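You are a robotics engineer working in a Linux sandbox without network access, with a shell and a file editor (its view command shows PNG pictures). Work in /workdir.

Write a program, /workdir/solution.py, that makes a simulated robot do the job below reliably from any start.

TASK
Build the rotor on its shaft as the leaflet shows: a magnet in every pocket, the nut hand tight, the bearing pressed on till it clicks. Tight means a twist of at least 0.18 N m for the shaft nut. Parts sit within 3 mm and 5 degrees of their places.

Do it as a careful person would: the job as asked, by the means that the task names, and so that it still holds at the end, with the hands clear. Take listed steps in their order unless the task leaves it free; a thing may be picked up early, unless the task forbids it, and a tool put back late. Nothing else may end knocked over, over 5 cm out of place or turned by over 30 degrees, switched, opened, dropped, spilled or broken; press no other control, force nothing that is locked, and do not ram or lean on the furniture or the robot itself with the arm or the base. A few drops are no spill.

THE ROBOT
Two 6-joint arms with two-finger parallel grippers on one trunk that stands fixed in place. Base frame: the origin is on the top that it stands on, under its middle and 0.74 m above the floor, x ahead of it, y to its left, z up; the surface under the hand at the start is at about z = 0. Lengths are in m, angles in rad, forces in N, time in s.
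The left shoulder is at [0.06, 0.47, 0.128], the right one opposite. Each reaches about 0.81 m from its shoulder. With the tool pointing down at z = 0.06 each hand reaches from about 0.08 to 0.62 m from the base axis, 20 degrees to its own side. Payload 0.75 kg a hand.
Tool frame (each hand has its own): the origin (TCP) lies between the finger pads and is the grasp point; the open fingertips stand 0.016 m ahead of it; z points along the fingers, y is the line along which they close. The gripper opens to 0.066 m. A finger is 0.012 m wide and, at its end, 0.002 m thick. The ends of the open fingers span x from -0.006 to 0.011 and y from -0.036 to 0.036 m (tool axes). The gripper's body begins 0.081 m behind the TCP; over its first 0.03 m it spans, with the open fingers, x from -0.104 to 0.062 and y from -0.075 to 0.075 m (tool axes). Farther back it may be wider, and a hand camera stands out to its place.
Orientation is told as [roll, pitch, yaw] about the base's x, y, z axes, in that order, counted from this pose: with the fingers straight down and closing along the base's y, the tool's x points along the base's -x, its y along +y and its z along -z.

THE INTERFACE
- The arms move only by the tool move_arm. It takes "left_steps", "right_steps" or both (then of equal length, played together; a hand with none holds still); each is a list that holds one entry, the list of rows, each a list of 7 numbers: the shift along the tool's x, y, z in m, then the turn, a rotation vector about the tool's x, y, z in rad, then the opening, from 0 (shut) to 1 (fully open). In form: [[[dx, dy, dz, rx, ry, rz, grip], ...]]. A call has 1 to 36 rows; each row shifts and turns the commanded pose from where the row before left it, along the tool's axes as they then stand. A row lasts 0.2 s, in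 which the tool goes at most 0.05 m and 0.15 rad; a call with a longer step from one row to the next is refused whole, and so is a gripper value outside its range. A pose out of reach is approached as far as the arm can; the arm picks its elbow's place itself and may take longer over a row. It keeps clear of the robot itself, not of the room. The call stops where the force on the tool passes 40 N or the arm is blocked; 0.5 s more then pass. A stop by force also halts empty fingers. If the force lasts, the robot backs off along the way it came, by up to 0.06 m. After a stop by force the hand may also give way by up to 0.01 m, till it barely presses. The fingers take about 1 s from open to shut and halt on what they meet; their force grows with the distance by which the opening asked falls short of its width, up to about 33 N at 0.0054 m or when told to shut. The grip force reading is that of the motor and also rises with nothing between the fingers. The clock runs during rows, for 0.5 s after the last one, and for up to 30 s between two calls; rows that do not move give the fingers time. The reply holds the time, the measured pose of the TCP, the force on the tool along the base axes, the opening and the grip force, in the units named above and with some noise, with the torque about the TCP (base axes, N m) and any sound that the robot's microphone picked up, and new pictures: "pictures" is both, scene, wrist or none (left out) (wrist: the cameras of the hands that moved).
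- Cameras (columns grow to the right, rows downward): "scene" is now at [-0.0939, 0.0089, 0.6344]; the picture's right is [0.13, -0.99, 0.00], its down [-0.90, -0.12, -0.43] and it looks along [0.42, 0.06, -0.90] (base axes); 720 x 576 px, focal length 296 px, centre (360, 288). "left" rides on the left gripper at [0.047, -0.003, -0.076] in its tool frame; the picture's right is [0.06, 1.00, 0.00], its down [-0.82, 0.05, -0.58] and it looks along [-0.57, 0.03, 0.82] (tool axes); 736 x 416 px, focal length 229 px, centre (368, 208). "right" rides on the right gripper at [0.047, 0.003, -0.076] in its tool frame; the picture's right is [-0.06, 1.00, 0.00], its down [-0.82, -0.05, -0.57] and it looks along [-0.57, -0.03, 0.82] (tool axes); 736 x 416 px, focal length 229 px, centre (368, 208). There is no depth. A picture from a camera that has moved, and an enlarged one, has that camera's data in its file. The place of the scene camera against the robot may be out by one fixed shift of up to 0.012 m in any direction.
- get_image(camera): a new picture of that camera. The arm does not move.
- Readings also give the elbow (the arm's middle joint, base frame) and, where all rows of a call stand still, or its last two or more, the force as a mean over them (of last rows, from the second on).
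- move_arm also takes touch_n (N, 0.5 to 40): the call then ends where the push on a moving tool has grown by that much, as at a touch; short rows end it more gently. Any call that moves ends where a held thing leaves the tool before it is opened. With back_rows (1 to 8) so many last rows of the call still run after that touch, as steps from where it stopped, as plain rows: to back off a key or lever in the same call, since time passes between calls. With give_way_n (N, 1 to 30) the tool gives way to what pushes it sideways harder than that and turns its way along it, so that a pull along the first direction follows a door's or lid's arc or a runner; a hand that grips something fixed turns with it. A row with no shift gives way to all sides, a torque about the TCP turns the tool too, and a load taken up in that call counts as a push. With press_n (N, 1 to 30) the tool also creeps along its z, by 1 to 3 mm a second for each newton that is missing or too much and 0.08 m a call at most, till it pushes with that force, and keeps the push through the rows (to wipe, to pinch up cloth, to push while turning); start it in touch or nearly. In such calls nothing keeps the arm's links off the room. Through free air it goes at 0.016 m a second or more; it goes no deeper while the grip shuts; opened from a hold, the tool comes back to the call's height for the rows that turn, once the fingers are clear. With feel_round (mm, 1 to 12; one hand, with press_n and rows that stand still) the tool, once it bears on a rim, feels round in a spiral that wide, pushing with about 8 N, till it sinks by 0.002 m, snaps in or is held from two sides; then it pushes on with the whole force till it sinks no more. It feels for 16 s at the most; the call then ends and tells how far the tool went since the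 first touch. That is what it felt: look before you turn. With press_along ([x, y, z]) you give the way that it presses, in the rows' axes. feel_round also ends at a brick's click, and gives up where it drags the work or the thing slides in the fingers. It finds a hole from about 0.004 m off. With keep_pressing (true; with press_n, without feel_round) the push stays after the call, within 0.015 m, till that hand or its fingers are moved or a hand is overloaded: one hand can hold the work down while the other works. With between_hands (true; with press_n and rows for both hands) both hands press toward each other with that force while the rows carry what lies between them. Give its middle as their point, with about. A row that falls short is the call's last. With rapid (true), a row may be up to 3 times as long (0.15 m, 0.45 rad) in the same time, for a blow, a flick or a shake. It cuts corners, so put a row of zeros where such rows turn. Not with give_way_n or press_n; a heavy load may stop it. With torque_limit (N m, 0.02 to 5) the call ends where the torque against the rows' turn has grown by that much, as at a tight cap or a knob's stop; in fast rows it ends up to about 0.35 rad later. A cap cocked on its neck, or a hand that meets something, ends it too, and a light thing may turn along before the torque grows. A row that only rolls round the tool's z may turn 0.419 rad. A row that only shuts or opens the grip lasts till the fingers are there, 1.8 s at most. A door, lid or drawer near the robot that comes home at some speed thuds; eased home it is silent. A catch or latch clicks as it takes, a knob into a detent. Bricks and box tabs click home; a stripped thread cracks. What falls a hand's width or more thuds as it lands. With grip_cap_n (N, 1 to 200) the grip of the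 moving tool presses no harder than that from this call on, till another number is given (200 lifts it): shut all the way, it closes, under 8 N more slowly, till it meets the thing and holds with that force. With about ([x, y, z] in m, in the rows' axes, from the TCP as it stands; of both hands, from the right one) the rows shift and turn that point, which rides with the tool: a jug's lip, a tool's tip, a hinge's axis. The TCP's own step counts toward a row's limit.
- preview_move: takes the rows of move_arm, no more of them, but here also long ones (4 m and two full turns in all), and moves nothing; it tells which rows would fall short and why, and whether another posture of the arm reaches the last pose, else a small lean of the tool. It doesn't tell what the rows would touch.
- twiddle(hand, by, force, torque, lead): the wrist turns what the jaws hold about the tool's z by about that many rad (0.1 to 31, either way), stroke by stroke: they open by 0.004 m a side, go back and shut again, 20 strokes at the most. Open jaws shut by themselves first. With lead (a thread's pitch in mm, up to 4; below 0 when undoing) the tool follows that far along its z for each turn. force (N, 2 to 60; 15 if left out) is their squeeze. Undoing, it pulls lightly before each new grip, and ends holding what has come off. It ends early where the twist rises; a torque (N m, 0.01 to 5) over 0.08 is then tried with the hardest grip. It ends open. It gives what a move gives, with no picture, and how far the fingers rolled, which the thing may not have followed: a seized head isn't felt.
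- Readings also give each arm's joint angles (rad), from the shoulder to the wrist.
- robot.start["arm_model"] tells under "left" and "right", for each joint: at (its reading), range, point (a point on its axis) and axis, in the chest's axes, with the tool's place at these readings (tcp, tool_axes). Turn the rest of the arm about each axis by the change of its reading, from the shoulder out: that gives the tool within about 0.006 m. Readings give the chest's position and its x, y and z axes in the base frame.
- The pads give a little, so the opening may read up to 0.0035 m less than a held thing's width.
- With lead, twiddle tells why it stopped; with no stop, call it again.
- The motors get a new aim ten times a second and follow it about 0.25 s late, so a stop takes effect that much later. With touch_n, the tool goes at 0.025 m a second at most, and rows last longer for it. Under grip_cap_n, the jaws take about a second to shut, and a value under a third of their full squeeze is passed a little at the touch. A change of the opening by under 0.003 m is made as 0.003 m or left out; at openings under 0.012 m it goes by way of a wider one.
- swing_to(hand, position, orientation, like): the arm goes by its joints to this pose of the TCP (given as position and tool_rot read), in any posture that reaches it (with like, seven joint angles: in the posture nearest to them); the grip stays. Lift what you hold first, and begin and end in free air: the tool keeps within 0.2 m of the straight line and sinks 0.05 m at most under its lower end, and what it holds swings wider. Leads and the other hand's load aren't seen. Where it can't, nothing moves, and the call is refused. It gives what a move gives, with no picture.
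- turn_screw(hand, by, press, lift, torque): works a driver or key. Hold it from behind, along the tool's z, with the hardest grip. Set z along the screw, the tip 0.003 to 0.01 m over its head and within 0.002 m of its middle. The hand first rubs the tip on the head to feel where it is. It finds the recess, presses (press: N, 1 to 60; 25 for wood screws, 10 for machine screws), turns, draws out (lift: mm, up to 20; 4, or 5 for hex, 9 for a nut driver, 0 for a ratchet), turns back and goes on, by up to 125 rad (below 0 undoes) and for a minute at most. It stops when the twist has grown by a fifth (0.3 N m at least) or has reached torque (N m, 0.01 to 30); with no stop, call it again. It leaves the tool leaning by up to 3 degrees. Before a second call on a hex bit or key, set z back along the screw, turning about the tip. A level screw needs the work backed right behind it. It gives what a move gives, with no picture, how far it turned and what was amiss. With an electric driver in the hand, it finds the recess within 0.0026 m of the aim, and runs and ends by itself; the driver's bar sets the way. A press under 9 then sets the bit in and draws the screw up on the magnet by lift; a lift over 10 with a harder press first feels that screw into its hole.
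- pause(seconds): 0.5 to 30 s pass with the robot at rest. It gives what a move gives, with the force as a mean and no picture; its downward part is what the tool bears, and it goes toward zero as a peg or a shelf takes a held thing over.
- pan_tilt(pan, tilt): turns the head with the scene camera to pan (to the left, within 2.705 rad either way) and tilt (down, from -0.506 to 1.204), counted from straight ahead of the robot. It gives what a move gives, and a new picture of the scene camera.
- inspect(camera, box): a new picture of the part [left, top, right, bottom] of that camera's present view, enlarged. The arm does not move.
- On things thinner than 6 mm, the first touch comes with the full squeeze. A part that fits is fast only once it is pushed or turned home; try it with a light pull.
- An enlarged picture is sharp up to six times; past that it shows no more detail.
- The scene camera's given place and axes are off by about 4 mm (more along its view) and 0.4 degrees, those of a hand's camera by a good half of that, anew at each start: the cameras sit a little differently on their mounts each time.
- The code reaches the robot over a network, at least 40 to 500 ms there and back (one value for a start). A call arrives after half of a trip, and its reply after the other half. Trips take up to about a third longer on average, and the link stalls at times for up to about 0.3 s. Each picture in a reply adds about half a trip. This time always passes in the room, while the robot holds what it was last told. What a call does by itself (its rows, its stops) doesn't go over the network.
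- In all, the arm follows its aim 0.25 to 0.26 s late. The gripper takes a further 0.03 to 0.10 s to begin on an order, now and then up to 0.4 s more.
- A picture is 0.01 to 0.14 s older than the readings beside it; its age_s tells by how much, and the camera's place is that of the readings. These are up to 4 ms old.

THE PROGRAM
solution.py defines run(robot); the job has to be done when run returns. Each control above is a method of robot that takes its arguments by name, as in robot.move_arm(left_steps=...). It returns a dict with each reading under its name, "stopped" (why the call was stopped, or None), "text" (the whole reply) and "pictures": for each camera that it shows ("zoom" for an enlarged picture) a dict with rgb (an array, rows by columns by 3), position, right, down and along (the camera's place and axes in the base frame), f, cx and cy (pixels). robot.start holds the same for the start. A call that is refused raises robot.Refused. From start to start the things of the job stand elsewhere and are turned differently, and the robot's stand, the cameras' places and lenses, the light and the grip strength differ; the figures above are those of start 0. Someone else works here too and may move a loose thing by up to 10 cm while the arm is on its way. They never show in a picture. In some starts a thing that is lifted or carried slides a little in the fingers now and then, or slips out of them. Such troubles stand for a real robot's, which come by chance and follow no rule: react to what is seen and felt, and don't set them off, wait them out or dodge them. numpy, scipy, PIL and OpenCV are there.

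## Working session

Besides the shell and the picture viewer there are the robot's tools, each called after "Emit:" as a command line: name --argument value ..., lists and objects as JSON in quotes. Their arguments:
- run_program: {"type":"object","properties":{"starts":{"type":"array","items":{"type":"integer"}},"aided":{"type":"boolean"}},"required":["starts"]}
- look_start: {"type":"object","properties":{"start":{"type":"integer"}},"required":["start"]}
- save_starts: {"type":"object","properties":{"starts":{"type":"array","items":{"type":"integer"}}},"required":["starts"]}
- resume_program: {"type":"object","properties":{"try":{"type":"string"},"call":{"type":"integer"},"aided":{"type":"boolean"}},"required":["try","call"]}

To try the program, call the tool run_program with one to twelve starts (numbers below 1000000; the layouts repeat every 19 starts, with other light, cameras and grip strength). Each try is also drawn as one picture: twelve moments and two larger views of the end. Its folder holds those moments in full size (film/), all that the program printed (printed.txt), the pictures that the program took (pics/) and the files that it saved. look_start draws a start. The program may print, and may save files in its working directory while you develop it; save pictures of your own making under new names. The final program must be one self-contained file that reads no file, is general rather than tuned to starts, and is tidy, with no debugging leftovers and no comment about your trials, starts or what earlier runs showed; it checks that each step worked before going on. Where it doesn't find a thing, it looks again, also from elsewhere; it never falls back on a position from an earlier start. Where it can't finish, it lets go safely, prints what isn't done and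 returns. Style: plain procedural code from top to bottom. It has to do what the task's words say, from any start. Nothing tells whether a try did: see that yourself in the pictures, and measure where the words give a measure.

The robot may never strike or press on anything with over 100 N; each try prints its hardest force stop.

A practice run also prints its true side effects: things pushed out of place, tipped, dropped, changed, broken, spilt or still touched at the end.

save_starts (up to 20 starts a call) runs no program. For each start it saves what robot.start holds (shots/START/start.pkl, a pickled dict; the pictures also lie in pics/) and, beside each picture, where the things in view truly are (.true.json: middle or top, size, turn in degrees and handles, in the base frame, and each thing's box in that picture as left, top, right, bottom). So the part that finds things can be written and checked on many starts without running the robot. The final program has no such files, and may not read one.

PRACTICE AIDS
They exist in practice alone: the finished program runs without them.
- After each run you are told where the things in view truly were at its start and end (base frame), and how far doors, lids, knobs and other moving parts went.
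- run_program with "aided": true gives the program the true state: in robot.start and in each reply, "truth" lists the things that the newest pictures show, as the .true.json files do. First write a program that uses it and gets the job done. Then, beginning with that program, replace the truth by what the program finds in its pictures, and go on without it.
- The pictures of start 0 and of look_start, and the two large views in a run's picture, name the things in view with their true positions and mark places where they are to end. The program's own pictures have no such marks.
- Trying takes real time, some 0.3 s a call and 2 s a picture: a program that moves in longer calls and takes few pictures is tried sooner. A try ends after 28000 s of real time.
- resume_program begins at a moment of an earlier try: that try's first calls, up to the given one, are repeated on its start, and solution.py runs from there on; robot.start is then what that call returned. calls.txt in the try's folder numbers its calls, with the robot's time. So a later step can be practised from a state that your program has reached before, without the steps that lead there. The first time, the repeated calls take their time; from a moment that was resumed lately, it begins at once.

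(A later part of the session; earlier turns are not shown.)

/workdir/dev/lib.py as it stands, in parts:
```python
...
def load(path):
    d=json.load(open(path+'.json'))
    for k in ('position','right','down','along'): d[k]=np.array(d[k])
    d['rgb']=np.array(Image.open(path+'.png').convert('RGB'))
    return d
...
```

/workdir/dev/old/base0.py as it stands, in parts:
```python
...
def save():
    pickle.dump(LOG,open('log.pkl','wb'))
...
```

View /tmp/pockets.png

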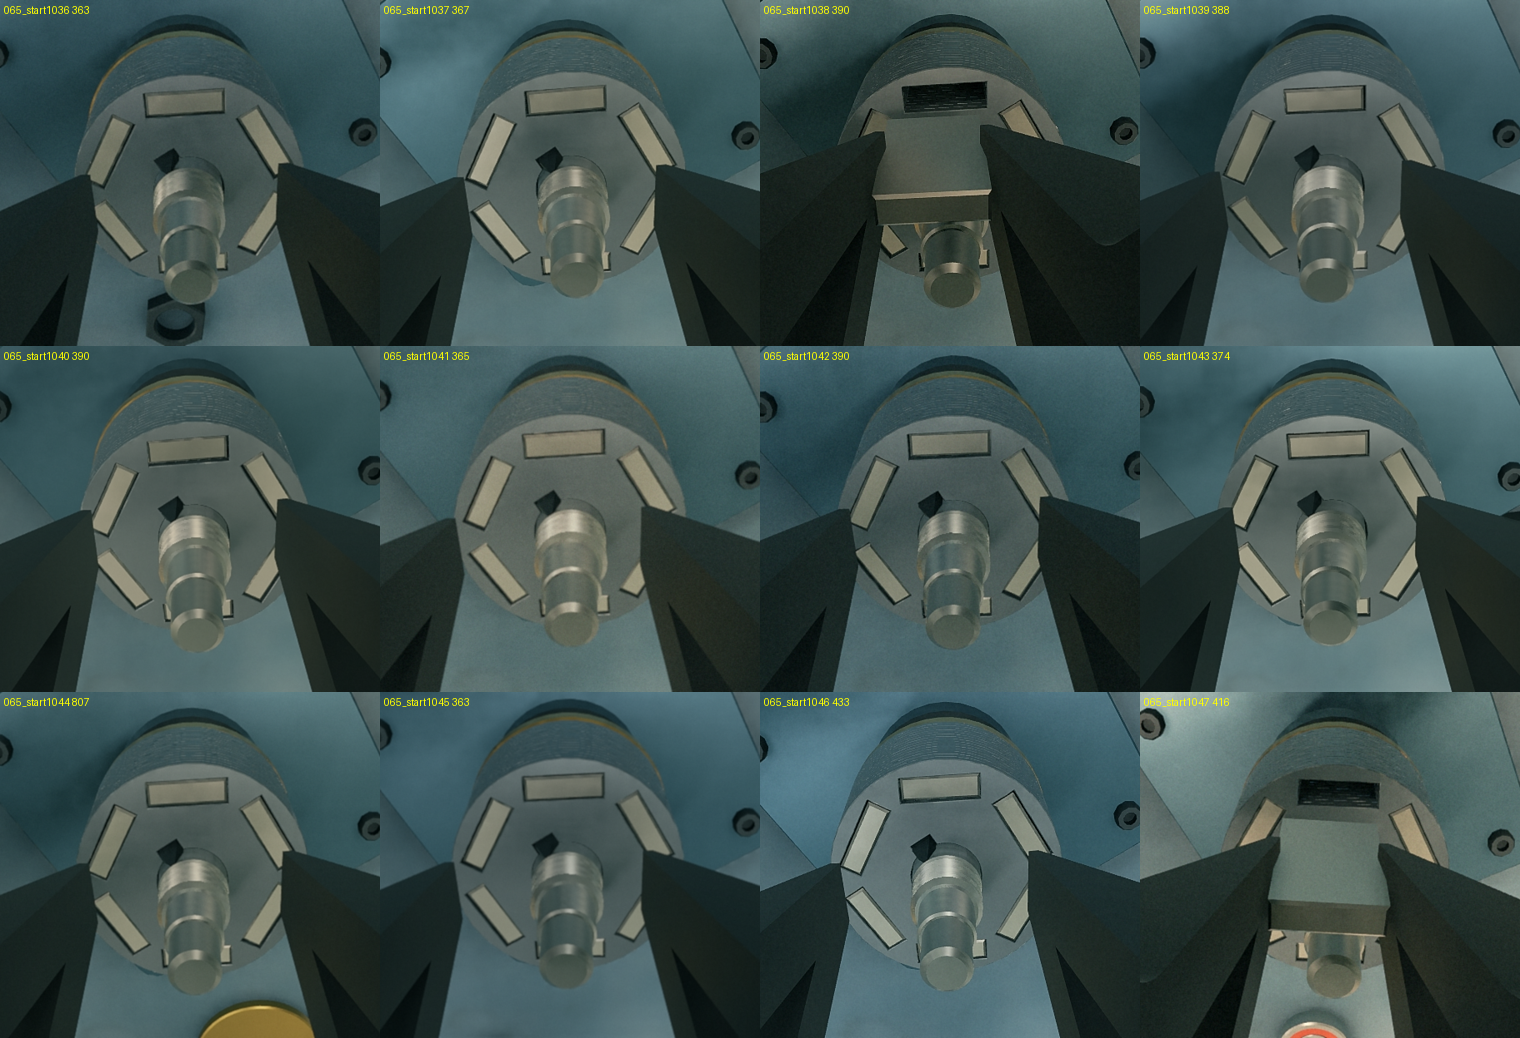

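View /tmp/ends.png

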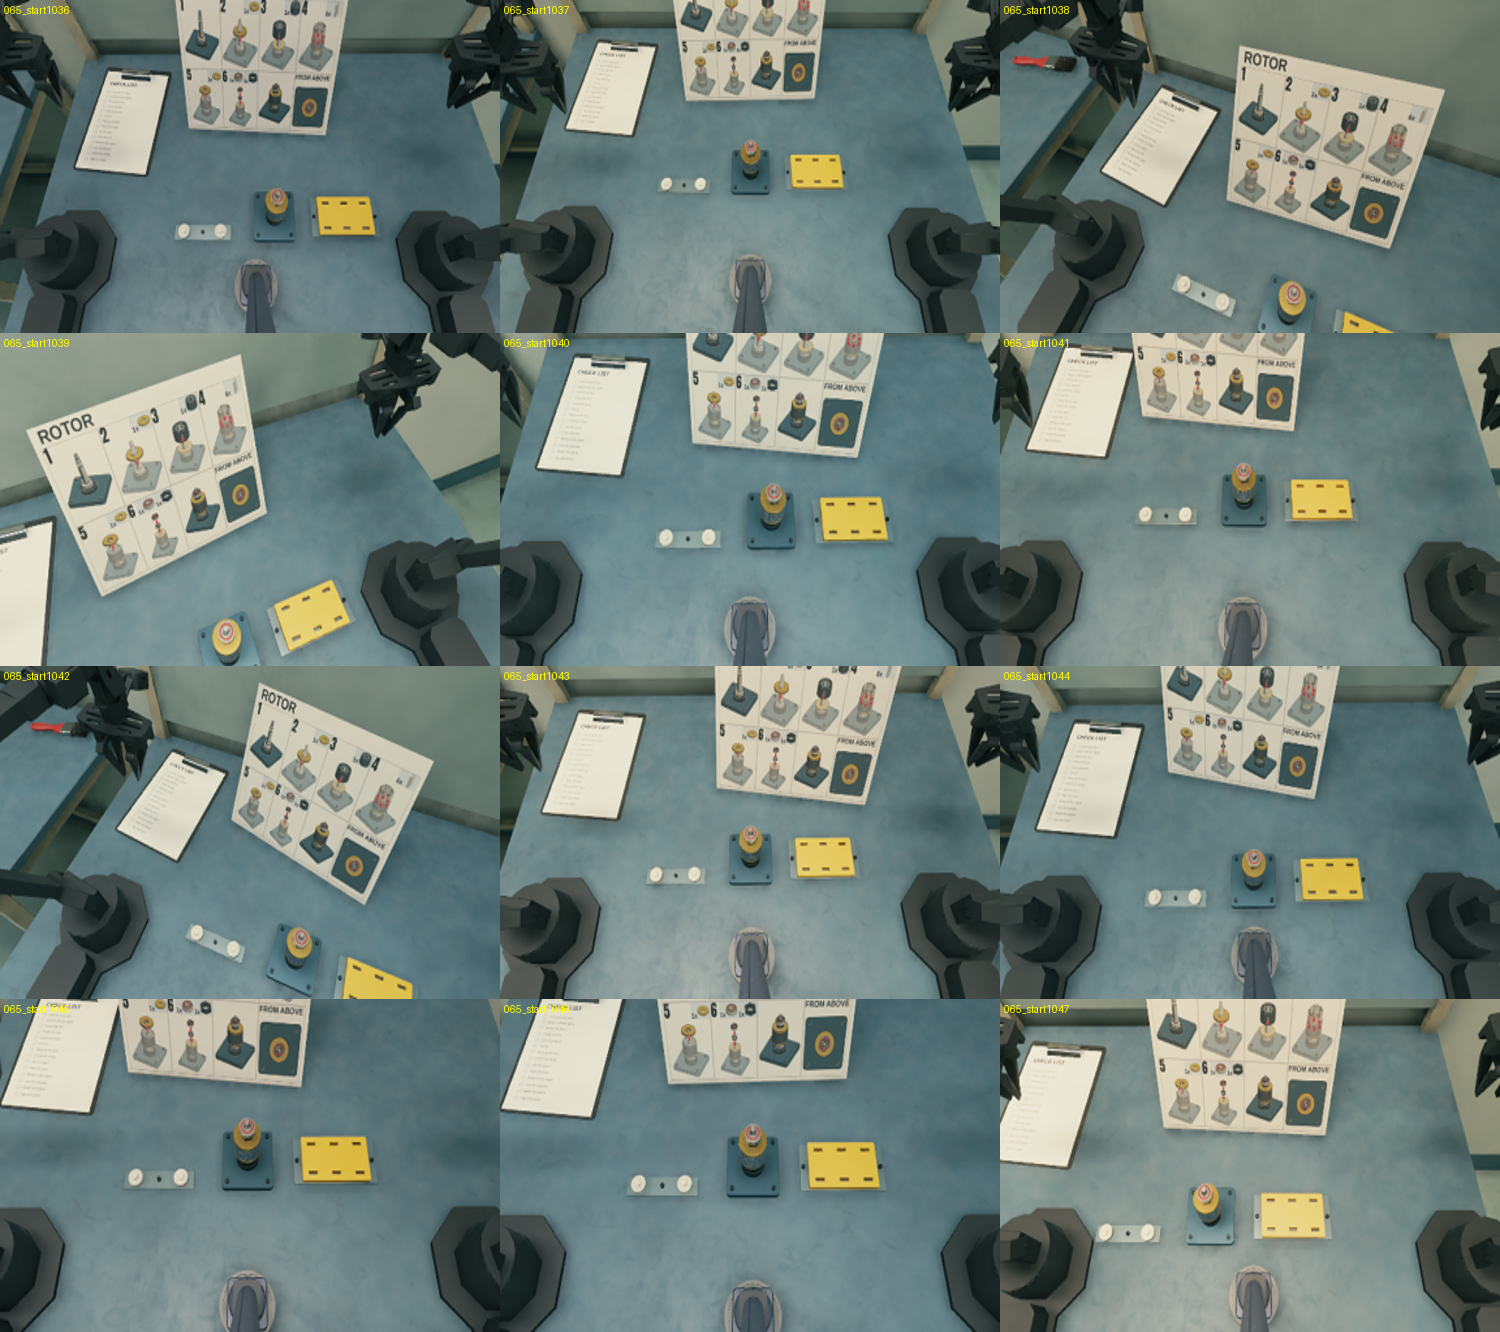

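```bash
cd /workdir; python3 - <<'EOF'
import glob
from PIL import Image, ImageDraw
ts=[]
for r,n in (('1038',390),('1047',416)):
    p=[q for q in sorted(glob.glob('runs/065_start%s/pics/*_zoom.png'%r)) if int(q.split('/')[-1].split('_')[0])>n][0]
    im=Image.open(p).convert('RGB'); ImageDraw.Draw(im).text((4,4),p,fill='yellow'); ts.append(im)
M=Image.new('RGB',(sum(t.size[0] for t in ts),ts[0].size[1]))
x=0
for t in ts: M.paste(t,(x,0)); x+=t.size[0]
M.save('/tmp/two.png')
EOF
for r in runs/065_*; do echo $r $(grep pan_tilt $r/calls.txt | cut -d' ' -f1 | tr '\n' ' '); done
```

```text
runs/065_start1036 3
runs/065_start1037 3
runs/065_start1038 3 11 459
runs/065_start1039 3 11 22 359
runs/065_start1040 3
runs/065_start1041 3
runs/065_start1042 3 11 438
runs/065_start1043 3
runs/065_start1044 3 53 91 389 546 771
runs/065_start1045 3
runs/065_start1046 3 70
runs/065_start1047 3
```

View /tmp/two.png

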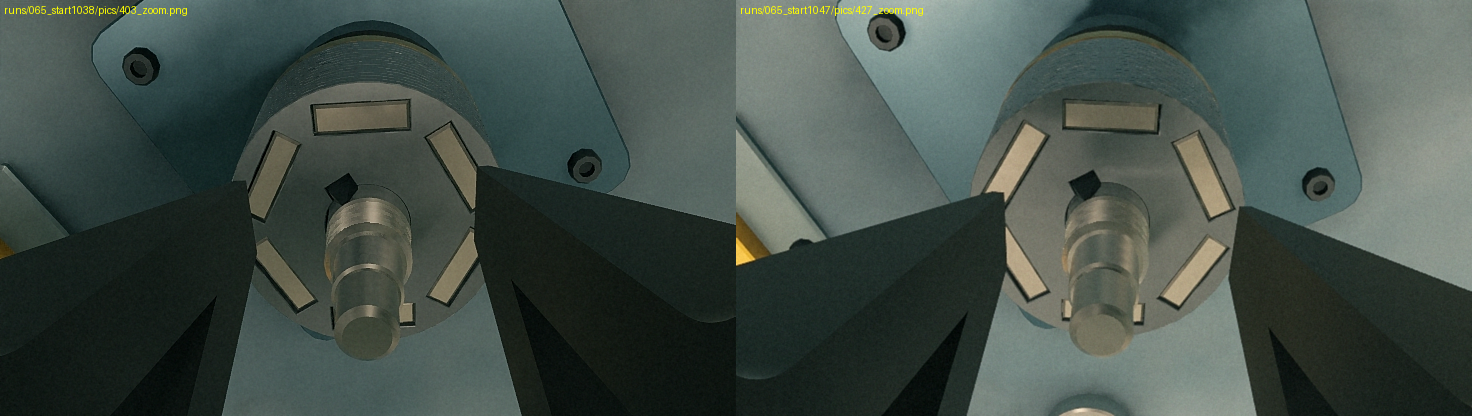

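```bash
cd /workdir; python3 - <<'EOF'
import glob, json
from PIL import Image, ImageDraw
ev=[('1038',459),('1039',359),('1042',438),('1046',70),('1044',53),('1044',91),('1044',389),('1044',546),('1044',771)]
W,H=250,141
M=Image.new('RGB',(W*7,H*len(ev)))
for k,(r,n) in enumerate(ev):
    ps=[q for q in sorted(glob.glob('runs/065_start%s/pics/*_zoom.png'%r)) if json.load(open(q[:-3]+'json'))['position'][2]<0.45]
    num=lambda q:int(q.split('/')[-1].split('_')[0])
    sel=[q for q in ps if num(q)<n][-5:]+[q for q in ps if num(q)>n][:2]
    for i,p in enumerate(sel):
        im=Image.open(p).convert('RGB').resize((W,H)); ImageDraw.Draw(im).text((3,3),'%s %d%s'%(r,num(p),' after' if num(p)>n else ''),fill='yellow'); M.paste(im,(i*W,k*H))
M.save('/tmp/ev.png')
EOF
```

```text
(no output)
```

View /tmp/ev.png

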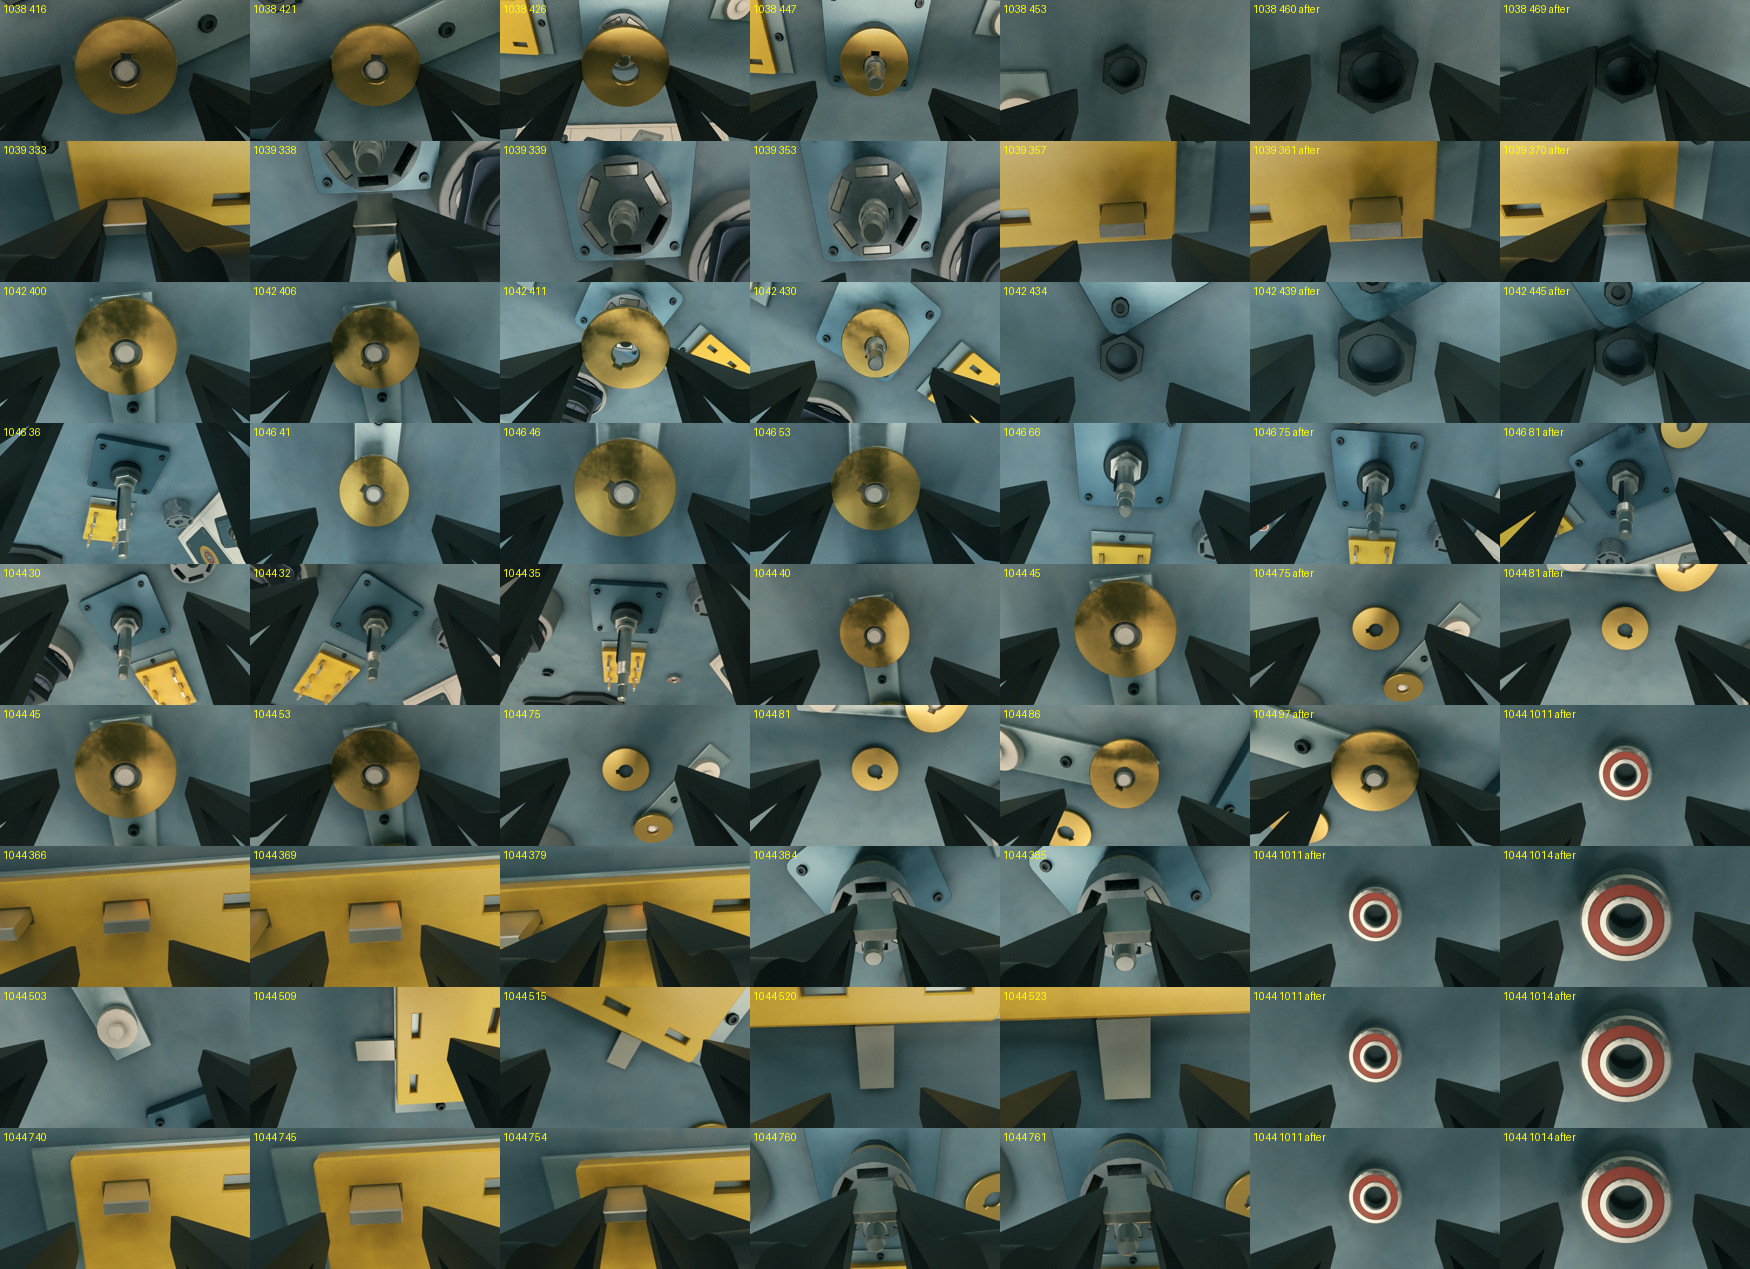

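```bash
cd /workdir; python3 - <<'EOF'
import glob, json
from PIL import Image, ImageDraw
num=lambda q:int(q.split('/')[-1].split('_')[0])
ev=[]
for r in ('1038','1039','1042','1046','1044'):
    ns=sorted(num(q) for q in glob.glob('runs/065_start%s/pics/*_scene.png'%r))
    ev+=[(r,n) for n in ns if n>40 and n-1 not in ns]
print(ev)
W,H=215,122
M=Image.new('RGB',(W*8,H*len(ev)))
for k,(r,n) in enumerate(ev):
    ps=sorted([q for q in glob.glob('runs/065_start%s/pics/*_zoom.png'%r) if json.load(open(q[:-3]+'json'))['position'][2]<0.45],key=num)
    sel=[q for q in ps if num(q)<n][-5:]+[q for q in ps if num(q)>n][:3]
    for i,p in enumerate(sel):
        im=Image.open(p).convert('RGB').resize((W,H)); ImageDraw.Draw(im).text((3,3),'%s %d%s'%(r,num(p),' after' if num(p)>n else ''),fill='yellow'); M.paste(im,(i*W,k*H))
M.save('/tmp/ev.png')
EOF
```

```text
[('1038', 505), ('1039', 402), ('1042', 486), ('1046', 86), ('1044', 63), ('1044', 108), ('1044', 433), ('1044', 597), ('1044', 828)]
```

View /tmp/ev.png

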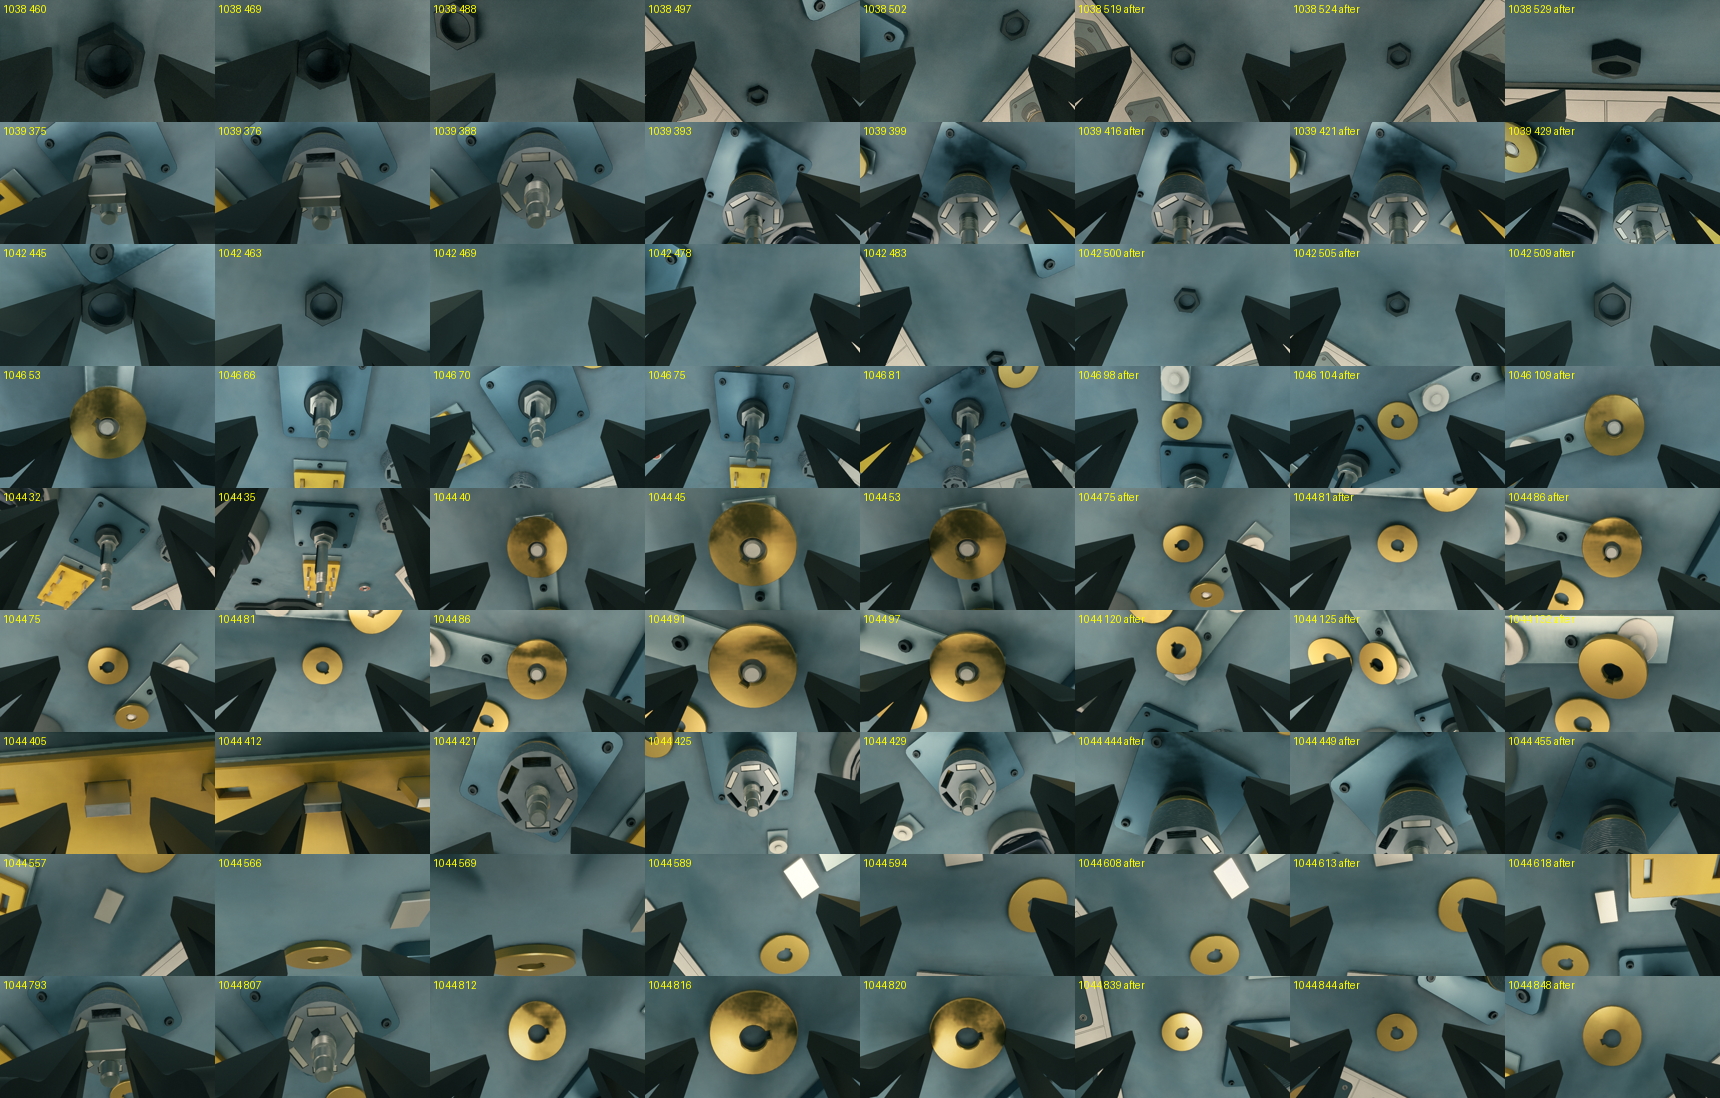

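```bash
cd /workdir; python3 - <<'EOF'
import glob, json
from PIL import Image, ImageDraw
num=lambda q:int(q.split('/')[-1].split('_')[0])
ps=sorted([q for q in glob.glob('runs/065_start1039/pics/*_zoom.png') if json.load(open(q[:-3]+'json'))['position'][2]<0.45 and 385<num(q)<640],key=num)
W,H=246,139
M=Image.new('RGB',(W*7,H*((len(ps)+6)//7)))
for i,p in enumerate(ps):
    im=Image.open(p).convert('RGB').resize((W,H)); ImageDraw.Draw(im).text((3,3),'%d'%num(p),fill='yellow'); M.paste(im,(i%7*W,i//7*H))
M.save('/tmp/ev.png')
EOF
```

```text
(no output)
```

View /tmp/ev.png

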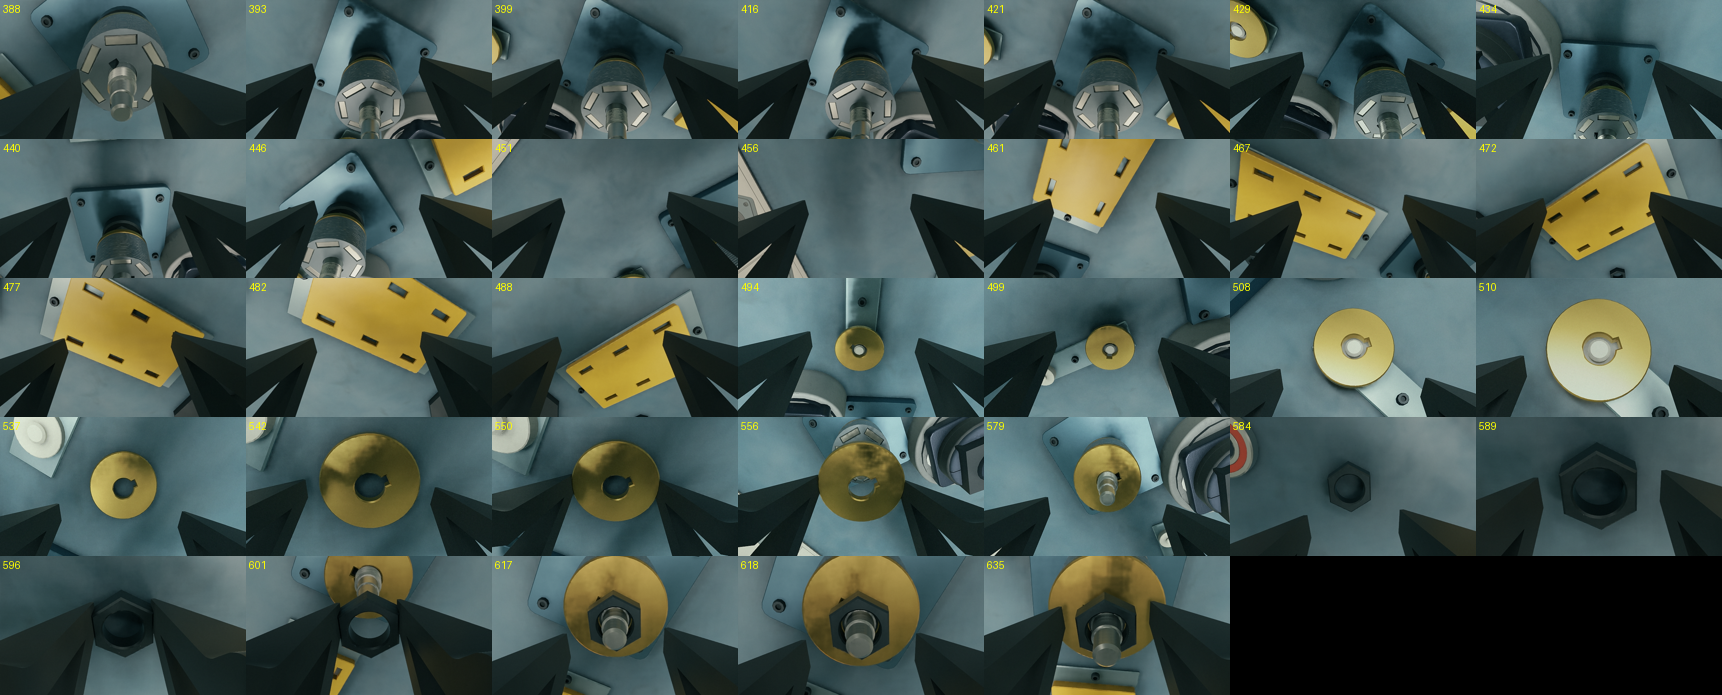

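View /workdir/runs/065_start1039/pics/388_zoom.png

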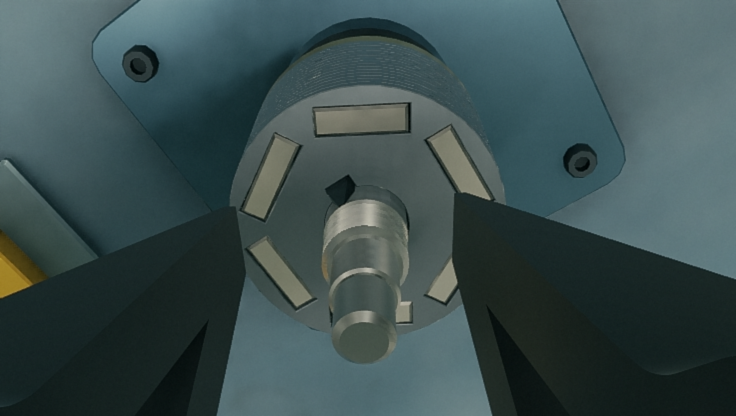

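Emit:
run_program --starts '[1048,1049,1050,1051,1052,1053,1054,1055,1056,1057,1058,1059]' --aided false

```text
start 1048: the program ran to its end; ended at 952 s after 595 calls; force stops 0; side effects: none; picture: runs/066_start1048/film.png
truly, at the start (base frame, m): lamination stack middle [0.286, 0.175, 0.016], turned -36.0 degrees; brass end disc middle [0.165, 0.142, 0.017], turned -120.0 degrees; brass end disc middle [0.167, 0.238, 0.017], turned -44.0 degrees; magnet blank middle [0.172, -0.14, 0.02], turned -90.0 degrees; magnet blank middle [0.172, -0.19, 0.02], turned -90.0 degrees; magnet blank middle [0.172, -0.24, 0.02], turned -90.0 degrees; magnet blank middle [0.228, -0.14, 0.02], turned -90.0 degrees; magnet blank middle [0.228, -0.19, 0.02], turned -90.0 degrees; magnet blank middle [0.228, -0.24, 0.02], turned -90.0 degrees; shaft nut middle [0.36, -0.293, 0.005], turned -162.0 degrees; rotor bearing middle [0.319, 0.057, 0.005], turned -38.0 degrees; rotor leaflet middle [0.513, -0.037, 0.133], turned -87.0 degrees
truly, at the end (base frame, m): lamination stack middle [0.2, 0.0, 0.066], turned -92.0 degrees; brass end disc middle [0.2, 0.0, 0.047], turned -91.0 degrees; brass end disc middle [0.2, 0.0, 0.085], turned -92.0 degrees; rotor bearing middle [0.2, 0.0, 0.104], turned 57.0 degrees; clipboard middle [0.465, 0.46, 0.009], turned -95.0 degrees
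The nut is tightened with 0.34 N m.
The bearing is home, with a click.

start 1049: the program ran to its end; ended at 1260 s after 686 calls; force stops 0; side effects: none; picture: runs/066_start1049/film.png
truly, at the start (base frame, m): lamination stack middle [0.266, 0.173, 0.016], turned -23.0 degrees; brass end disc middle [0.115, 0.092, 0.017], turned -120.0 degrees; brass end disc middle [0.114, 0.186, 0.017], turned -31.0 degrees; magnet blank middle [0.122, -0.19, 0.02], turned -90.0 degrees; magnet blank middle [0.122, -0.24, 0.02], turned -90.0 degrees; magnet blank middle [0.122, -0.29, 0.02], turned -90.0 degrees; magnet blank middle [0.178, -0.19, 0.02], turned -90.0 degrees; magnet blank middle [0.178, -0.24, 0.02], turned -90.0 degrees; magnet blank middle [0.178, -0.29, 0.02], turned -90.0 degrees; shaft nut middle [0.005, -0.171, 0.005], turned 32.0 degrees; rotor bearing middle [0.21, -0.387, 0.005], turned -22.0 degrees; clipboard middle [0.415, 0.41, 0.009], turned -95.0 degrees; rotor leaflet middle [0.406, -0.131, 0.133], turned -82.0 degrees
truly, at the end (base frame, m): lamination stack middle [0.15, -0.05, 0.066], turned -90.0 degrees; brass end disc middle [0.15, -0.05, 0.085], turned -90.0 degrees; brass end disc middle [0.15, -0.05, 0.047], turned -90.0 degrees; rotor bearing middle [0.15, -0.05, 0.104], turned -104.0 degrees; clipboard middle [0.415, 0.41, 0.009], turned -95.0 degrees; rotor leaflet middle [0.406, -0.131, 0.133], turned -82.0 degrees
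The nut is tightened with 0.36 N m.
The bearing is home, with a click.

start 1050: the program ran to its end; ended at 952 s after 591 calls; force stops 0; side effects: none; picture: runs/066_start1050/film.png
truly, at the start (base frame, m): lamination stack middle [0.314, 0.156, 0.016], turned -104.0 degrees; brass end disc middle [0.215, 0.142, 0.017], turned -120.0 degrees; brass end disc middle [0.215, 0.238, 0.017], turned -40.0 degrees; magnet blank middle [0.222, -0.14, 0.02], turned -90.0 degrees; magnet blank middle [0.222, -0.19, 0.02], turned -90.0 degrees; magnet blank middle [0.222, -0.24, 0.02], turned -90.0 degrees; magnet blank middle [0.278, -0.14, 0.02], turned -90.0 degrees; magnet blank middle [0.278, -0.19, 0.02], turned -90.0 degrees; magnet blank middle [0.278, -0.24, 0.02], turned -90.0 degrees; shaft nut middle [0.377, -0.166, 0.005], turned -46.0 degrees; rotor bearing middle [0.111, -0.039, 0.005], turned -93.0 degrees; rotor leaflet middle [0.539, -0.092, 0.133], turned -91.0 degrees
truly, at the end (base frame, m): lamination stack middle [0.25, 0.0, 0.066], turned -91.0 degrees; brass end disc middle [0.25, 0.0, 0.047], turned -90.0 degrees; brass end disc middle [0.25, 0.0, 0.085], turned -90.0 degrees; rotor bearing middle [0.25, 0.0, 0.104], turned -2.0 degrees; clipboard middle [0.515, 0.46, 0.009], turned -95.0 degrees
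The nut is tightened with 0.34 N m.
The bearing is home, with a click.

start 1051: the program ran to its end; ended at 1058 s after 682 calls; force stops 0; side effects: none; picture: runs/066_start1051/film.png
truly, at the start (base frame, m): lamination stack middle [0.322, 0.294, 0.016], turned 86.0 degrees; brass end disc middle [0.215, 0.192, 0.017], turned -120.0 degrees; brass end disc middle [0.215, 0.288, 0.017], turned -40.0 degrees; magnet blank middle [0.222, -0.09, 0.02], turned -90.0 degrees; magnet blank middle [0.222, -0.14, 0.02], turned -90.0 degrees; magnet blank middle [0.222, -0.19, 0.02], turned -90.0 degrees; magnet blank middle [0.278, -0.09, 0.02], turned -90.0 degrees; magnet blank middle [0.278, -0.14, 0.02], turned -90.0 degrees; magnet blank middle [0.278, -0.19, 0.02], turned -90.0 degrees; shaft nut middle [0.169, 0.038, 0.005], turned -69.0 degrees; rotor bearing middle [0.092, -0.017, 0.005], turned 52.0 degrees; rotor leaflet middle [0.513, -0.041, 0.133], turned -101.0 degrees
truly, at the end (base frame, m): lamination stack middle [0.25, 0.05, 0.066], turned -90.0 degrees; brass end disc middle [0.25, 0.05, 0.047], turned -89.0 degrees; brass end disc middle [0.25, 0.05, 0.085], turned -90.0 degrees; rotor bearing middle [0.25, 0.05, 0.104], turned 142.0 degrees; clipboard middle [0.515, 0.51, 0.009], turned -95.0 degrees
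The nut is tightened with 0.36 N m.
The bearing is home, with a click.

start 1052: the program ran to its end; ended at 958 s after 592 calls; force stops 0; side effects: none; picture: runs/066_start1052/film.png
truly, at the start (base frame, m): lamination stack middle [0.298, 0.124, 0.016], turned 42.0 degrees; brass end disc middle [0.164, 0.194, 0.017], turned -117.0 degrees; brass end disc middle [0.167, 0.287, 0.017], turned -42.0 degrees; magnet blank middle [0.172, -0.09, 0.02], turned -90.0 degrees; magnet blank middle [0.172, -0.14, 0.02], turned -90.0 degrees; magnet blank middle [0.172, -0.19, 0.02], turned -90.0 degrees; magnet blank middle [0.228, -0.09, 0.02], turned -90.0 degrees; magnet blank middle [0.228, -0.14, 0.02], turned -90.0 degrees; magnet blank middle [0.228, -0.19, 0.02], turned -90.0 degrees; shaft nut middle [0.302, -0.104, 0.005], turned -170.0 degrees; rotor bearing middle [0.089, -0.001, 0.005], turned 179.0 degrees; rotor leaflet middle [0.486, 0.044, 0.133], turned -91.0 degrees
truly, at the end (base frame, m): lamination stack middle [0.2, 0.05, 0.066], turned -90.0 degrees; brass end disc middle [0.2, 0.05, 0.047], turned -89.0 degrees; brass end disc middle [0.2, 0.05, 0.085], turned -91.0 degrees; shaft nut middle [0.2, 0.05, 0.092], turned -90.0 degrees; rotor bearing middle [0.2, 0.05, 0.104], turned 178.0 degrees; clipboard middle [0.465, 0.51, 0.009], turned -95.0 degrees
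The nut is tightened with 0.34 N m.
The bearing is home, with a click.

start 1053: the program ran to its end; ended at 1102 s after 547 calls; force stops 0; side effects: none; picture: runs/066_start1053/film.png
truly, at the start (base frame, m): lamination stack middle [0.316, 0.062, 0.016], turned 76.0 degrees; brass end disc middle [0.165, 0.092, 0.017], turned -120.0 degrees; brass end disc middle [0.165, 0.188, 0.017], turned -40.0 degrees; magnet blank middle [0.172, -0.19, 0.02], turned -90.0 degrees; magnet blank middle [0.172, -0.24, 0.02], turned -90.0 degrees; magnet blank middle [0.172, -0.29, 0.02], turned -90.0 degrees; magnet blank middle [0.228, -0.19, 0.02], turned -90.0 degrees; magnet blank middle [0.228, -0.24, 0.02], turned -90.0 degrees; magnet blank middle [0.228, -0.29, 0.02], turned -90.0 degrees; shaft nut middle [0.282, -0.114, 0.005], turned -85.0 degrees; rotor bearing middle [0.28, -0.017, 0.005], turned 103.0 degrees; rotor leaflet middle [0.477, -0.124, 0.133], turned -88.0 degrees
truly, at the end (base frame, m): lamination stack middle [0.2, -0.05, 0.066], turned -93.0 degrees; brass end disc middle [0.2, -0.05, 0.047], turned -93.0 degrees; brass end disc middle [0.2, -0.05, 0.085], turned -90.0 degrees; rotor bearing middle [0.2, -0.05, 0.104], turned -79.0 degrees; clipboard middle [0.465, 0.41, 0.009], turned -95.0 degrees; rotor leaflet middle [0.477, -0.124, 0.133], turned -88.0 degrees
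The nut is tightened with 0.36 N m.
The bearing is home, with a click.

start 1054: the program ran to its end; ended at 2251 s after 1120 calls; force stops 0; side effects: none; picture: runs/066_start1054/film.png
truly, at the start (base frame, m): lamination stack middle [0.207, 0.169, 0.016], turned 51.0 degrees; brass end disc middle [0.115, 0.092, 0.017], turned -120.0 degrees; brass end disc middle [0.115, 0.188, 0.017], turned -40.0 degrees; magnet blank middle [0.122, -0.19, 0.02], turned -90.0 degrees; magnet blank middle [0.122, -0.24, 0.02], turned -90.0 degrees; magnet blank middle [0.122, -0.29, 0.02], turned -90.0 degrees; magnet blank middle [0.178, -0.19, 0.02], turned -90.0 degrees; magnet blank middle [0.178, -0.24, 0.02], turned -90.0 degrees; magnet blank middle [0.178, -0.29, 0.02], turned -90.0 degrees; shaft nut middle [0.259, -0.305, 0.005], turned -159.0 degrees; rotor bearing middle [0.217, 0.019, 0.005], turned 178.0 degrees; clipboard middle [0.415, 0.41, 0.009], turned -95.0 degrees; rotor leaflet middle [0.412, -0.137, 0.133], turned -83.0 degrees
truly, at the end (base frame, m): lamination stack middle [0.15, -0.05, 0.066], turned -90.0 degrees; brass end disc middle [0.187, 0.072, 0.003], turned -24.0 degrees; magnet blank middle [0.122, -0.29, 0.02], turned -90.0 degrees; magnet blank middle [0.154, -0.092, 0.015], turned -126.0 degrees; magnet blank middle [0.178, -0.29, 0.02], turned -90.0 degrees; shaft nut middle [0.259, -0.305, 0.005], turned -159.0 degrees; rotor bearing middle [0.217, 0.019, 0.005], turned 178.0 degrees; clipboard middle [0.415, 0.41, 0.009], turned -95.0 degrees; rotor leaflet middle [0.411, -0.141, 0.133], turned -83.0 degrees
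Not done: magnet 4, magnet 5, magnet 6, second disc, nut, tightening the nut, bearing - the magnet is not to be seen where a hand can get it

start 1055: the program ran to its end; ended at 1362 s after 728 calls; force stops 0; side effects: none; picture: runs/066_start1055/film.png
truly, at the start (base frame, m): lamination stack middle [0.217, 0.071, 0.016], turned -43.0 degrees; brass end disc middle [0.115, 0.092, 0.017], turned -120.0 degrees; brass end disc middle [0.115, 0.188, 0.017], turned -40.0 degrees; magnet blank middle [0.122, -0.19, 0.02], turned -90.0 degrees; magnet blank middle [0.122, -0.24, 0.02], turned -90.0 degrees; magnet blank middle [0.122, -0.29, 0.02], turned -90.0 degrees; magnet blank middle [0.178, -0.19, 0.02], turned -90.0 degrees; magnet blank middle [0.178, -0.24, 0.02], turned -90.0 degrees; magnet blank middle [0.178, -0.29, 0.02], turned -90.0 degrees; shaft nut middle [0.232, -0.106, 0.005], turned 83.0 degrees; rotor bearing middle [0.063, -0.128, 0.005], turned 157.0 degrees; clipboard middle [0.415, 0.41, 0.009], turned -95.0 degrees
truly, at the end (base frame, m): lamination stack middle [0.15, -0.05, 0.066], turned -91.0 degrees; brass end disc middle [0.15, -0.05, 0.047], turned -91.0 degrees; brass end disc middle [0.15, -0.05, 0.085], turned -89.0 degrees; shaft nut middle [0.15, -0.05, 0.092], turned -136.0 degrees; rotor bearing middle [0.15, -0.05, 0.104], turned 37.0 degrees; clipboard middle [0.415, 0.41, 0.009], turned -95.0 degrees
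The nut is tightened with 0.34 N m.
The bearing is home, with a click.

start 1056: the program ran to its end; ended at 1084 s after 665 calls; force stops 0; side effects: none; picture: runs/066_start1056/film.png
truly, at the start (base frame, m): lamination stack middle [0.322, 0.172, 0.016], turned 25.0 degrees; brass end disc middle [0.213, 0.141, 0.017], turned -123.0 degrees; brass end disc middle [0.215, 0.238, 0.017], turned -40.0 degrees; magnet blank middle [0.222, -0.14, 0.02], turned -90.0 degrees; magnet blank middle [0.222, -0.19, 0.02], turned -90.0 degrees; magnet blank middle [0.222, -0.24, 0.02], turned -90.0 degrees; magnet blank middle [0.278, -0.14, 0.02], turned -90.0 degrees; magnet blank middle [0.278, -0.19, 0.02], turned -90.0 degrees; magnet blank middle [0.278, -0.24, 0.02], turned -90.0 degrees; shaft nut middle [0.411, -0.149, 0.005], turned 109.0 degrees; rotor bearing middle [0.058, -0.182, 0.005], turned 168.0 degrees; rotor leaflet middle [0.558, 0.004, 0.133], turned -89.0 degrees
truly, at the end (base frame, m): lamination stack middle [0.25, 0.0, 0.066], turned -93.0 degrees; brass end disc middle [0.25, 0.0, 0.085], turned -90.0 degrees; brass end disc middle [0.25, 0.0, 0.047], turned -92.0 degrees; rotor bearing middle [0.25, 0.0, 0.104], turned 43.0 degrees; clipboard middle [0.515, 0.46, 0.009], turned -95.0 degrees
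The nut is tightened with 0.33 N m.
The bearing is home, with a click.

start 1057: the program ran to its end; ended at 1108 s after 692 calls; force stops 1, the hardest at 40 N; side effects: none; picture: runs/066_start1057/film.png
truly, at the start (base frame, m): lamination stack middle [0.173, 0.155, 0.016], turned -168.0 degrees; brass end disc middle [0.065, 0.142, 0.017], turned -120.0 degrees; brass end disc middle [0.065, 0.24, 0.017], turned -40.0 degrees; magnet blank middle [0.072, -0.14, 0.02], turned -90.0 degrees; magnet blank middle [0.072, -0.19, 0.02], turned -90.0 degrees; magnet blank middle [0.072, -0.24, 0.02], turned -90.0 degrees; magnet blank middle [0.128, -0.14, 0.02], turned -90.0 degrees; magnet blank middle [0.128, -0.19, 0.02], turned -90.0 degrees; magnet blank middle [0.128, -0.24, 0.02], turned -90.0 degrees; shaft nut middle [0.002, 0.114, 0.005], turned 83.0 degrees; rotor bearing middle [0.241, -0.244, 0.005], turned -166.0 degrees; clipboard middle [0.365, 0.46, 0.009], turned -95.0 degrees
truly, at the end (base frame, m): lamination stack middle [0.1, 0.0, 0.066], turned -91.0 degrees; brass end disc middle [0.1, 0.0, 0.047], turned -91.0 degrees; brass end disc middle [0.1, 0.0, 0.085], turned -91.0 degrees; rotor bearing middle [0.1, 0.0, 0.104], turned 109.0 degrees; clipboard middle [0.365, 0.46, 0.009], turned -95.0 degrees
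The nut is tightened with 0.36 N m.
The bearing is home, with a click.

start 1058: the program ran to its end; ended at 930 s after 561 calls; force stops 0; side effects: none; picture: runs/066_start1058/film.png
truly, at the start (base frame, m): lamination stack middle [0.206, 0.055, 0.016], turned 51.0 degrees; brass end disc middle [0.065, 0.092, 0.017], turned -120.0 degrees; brass end disc middle [0.065, 0.188, 0.017], turned -40.0 degrees; magnet blank middle [0.072, -0.19, 0.02], turned -90.0 degrees; magnet blank middle [0.072, -0.24, 0.02], turned -90.0 degrees; magnet blank middle [0.072, -0.29, 0.02], turned -90.0 degrees; magnet blank middle [0.128, -0.19, 0.02], turned -90.0 degrees; magnet blank middle [0.128, -0.24, 0.02], turned -90.0 degrees; magnet blank middle [0.128, -0.29, 0.02], turned -90.0 degrees; shaft nut middle [0.211, -0.283, 0.005], turned -143.0 degrees; rotor bearing middle [0.228, -0.351, 0.005], turned -149.0 degrees; clipboard middle [0.365, 0.41, 0.009], turned -95.0 degrees; rotor leaflet middle [0.408, -0.009, 0.133], turned -84.0 degrees
truly, at the end (base frame, m): lamination stack middle [0.1, -0.05, 0.066], turned -91.0 degrees; brass end disc middle [0.1, -0.05, 0.085], turned -91.0 degrees; rotor bearing middle [0.1, -0.05, 0.104], turned 101.0 degrees; clipboard middle [0.365, 0.41, 0.009], turned -95.0 degrees
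The nut is tightened with 0.33 N m.
The bearing is home, with a click.

start 1059: the program ran to its end; ended at 917 s after 538 calls; force stops 0; side effects: none; picture: runs/066_start1059/film.png
truly, at the start (base frame, m): lamination stack middle [0.274, 0.128, 0.016], turned -19.0 degrees; brass end disc middle [0.165, 0.092, 0.017], turned -120.0 degrees; brass end disc middle [0.165, 0.188, 0.017], turned -40.0 degrees; magnet blank middle [0.172, -0.19, 0.02], turned -90.0 degrees; magnet blank middle [0.172, -0.24, 0.02], turned -90.0 degrees; magnet blank middle [0.172, -0.29, 0.02], turned -90.0 degrees; magnet blank middle [0.228, -0.19, 0.02], turned -90.0 degrees; magnet blank middle [0.228, -0.24, 0.02], turned -90.0 degrees; magnet blank middle [0.228, -0.29, 0.02], turned -90.0 degrees; shaft nut middle [0.14, 0.022, 0.005], turned -144.0 degrees; rotor bearing middle [0.335, -0.379, 0.005], turned -127.0 degrees; clipboard middle [0.465, 0.41, 0.009], turned -95.0 degrees; rotor leaflet middle [0.452, -0.073, 0.133], turned -95.0 degrees
truly, at the end (base frame, m): lamination stack middle [0.2, -0.05, 0.066], turned -88.0 degrees; brass end disc middle [0.2, -0.05, 0.047], turned -89.0 degrees; brass end disc middle [0.2, -0.05, 0.085], turned -91.0 degrees; rotor bearing middle [0.2, -0.05, 0.104], turned 32.0 degrees; clipboard middle [0.465, 0.41, 0.009], turned -95.0 degrees; rotor leaflet middle [0.452, -0.073, 0.133], turned -95.0 degrees
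The nut is tightened with 0.35 N m.
The bearing is home, with a click.
```

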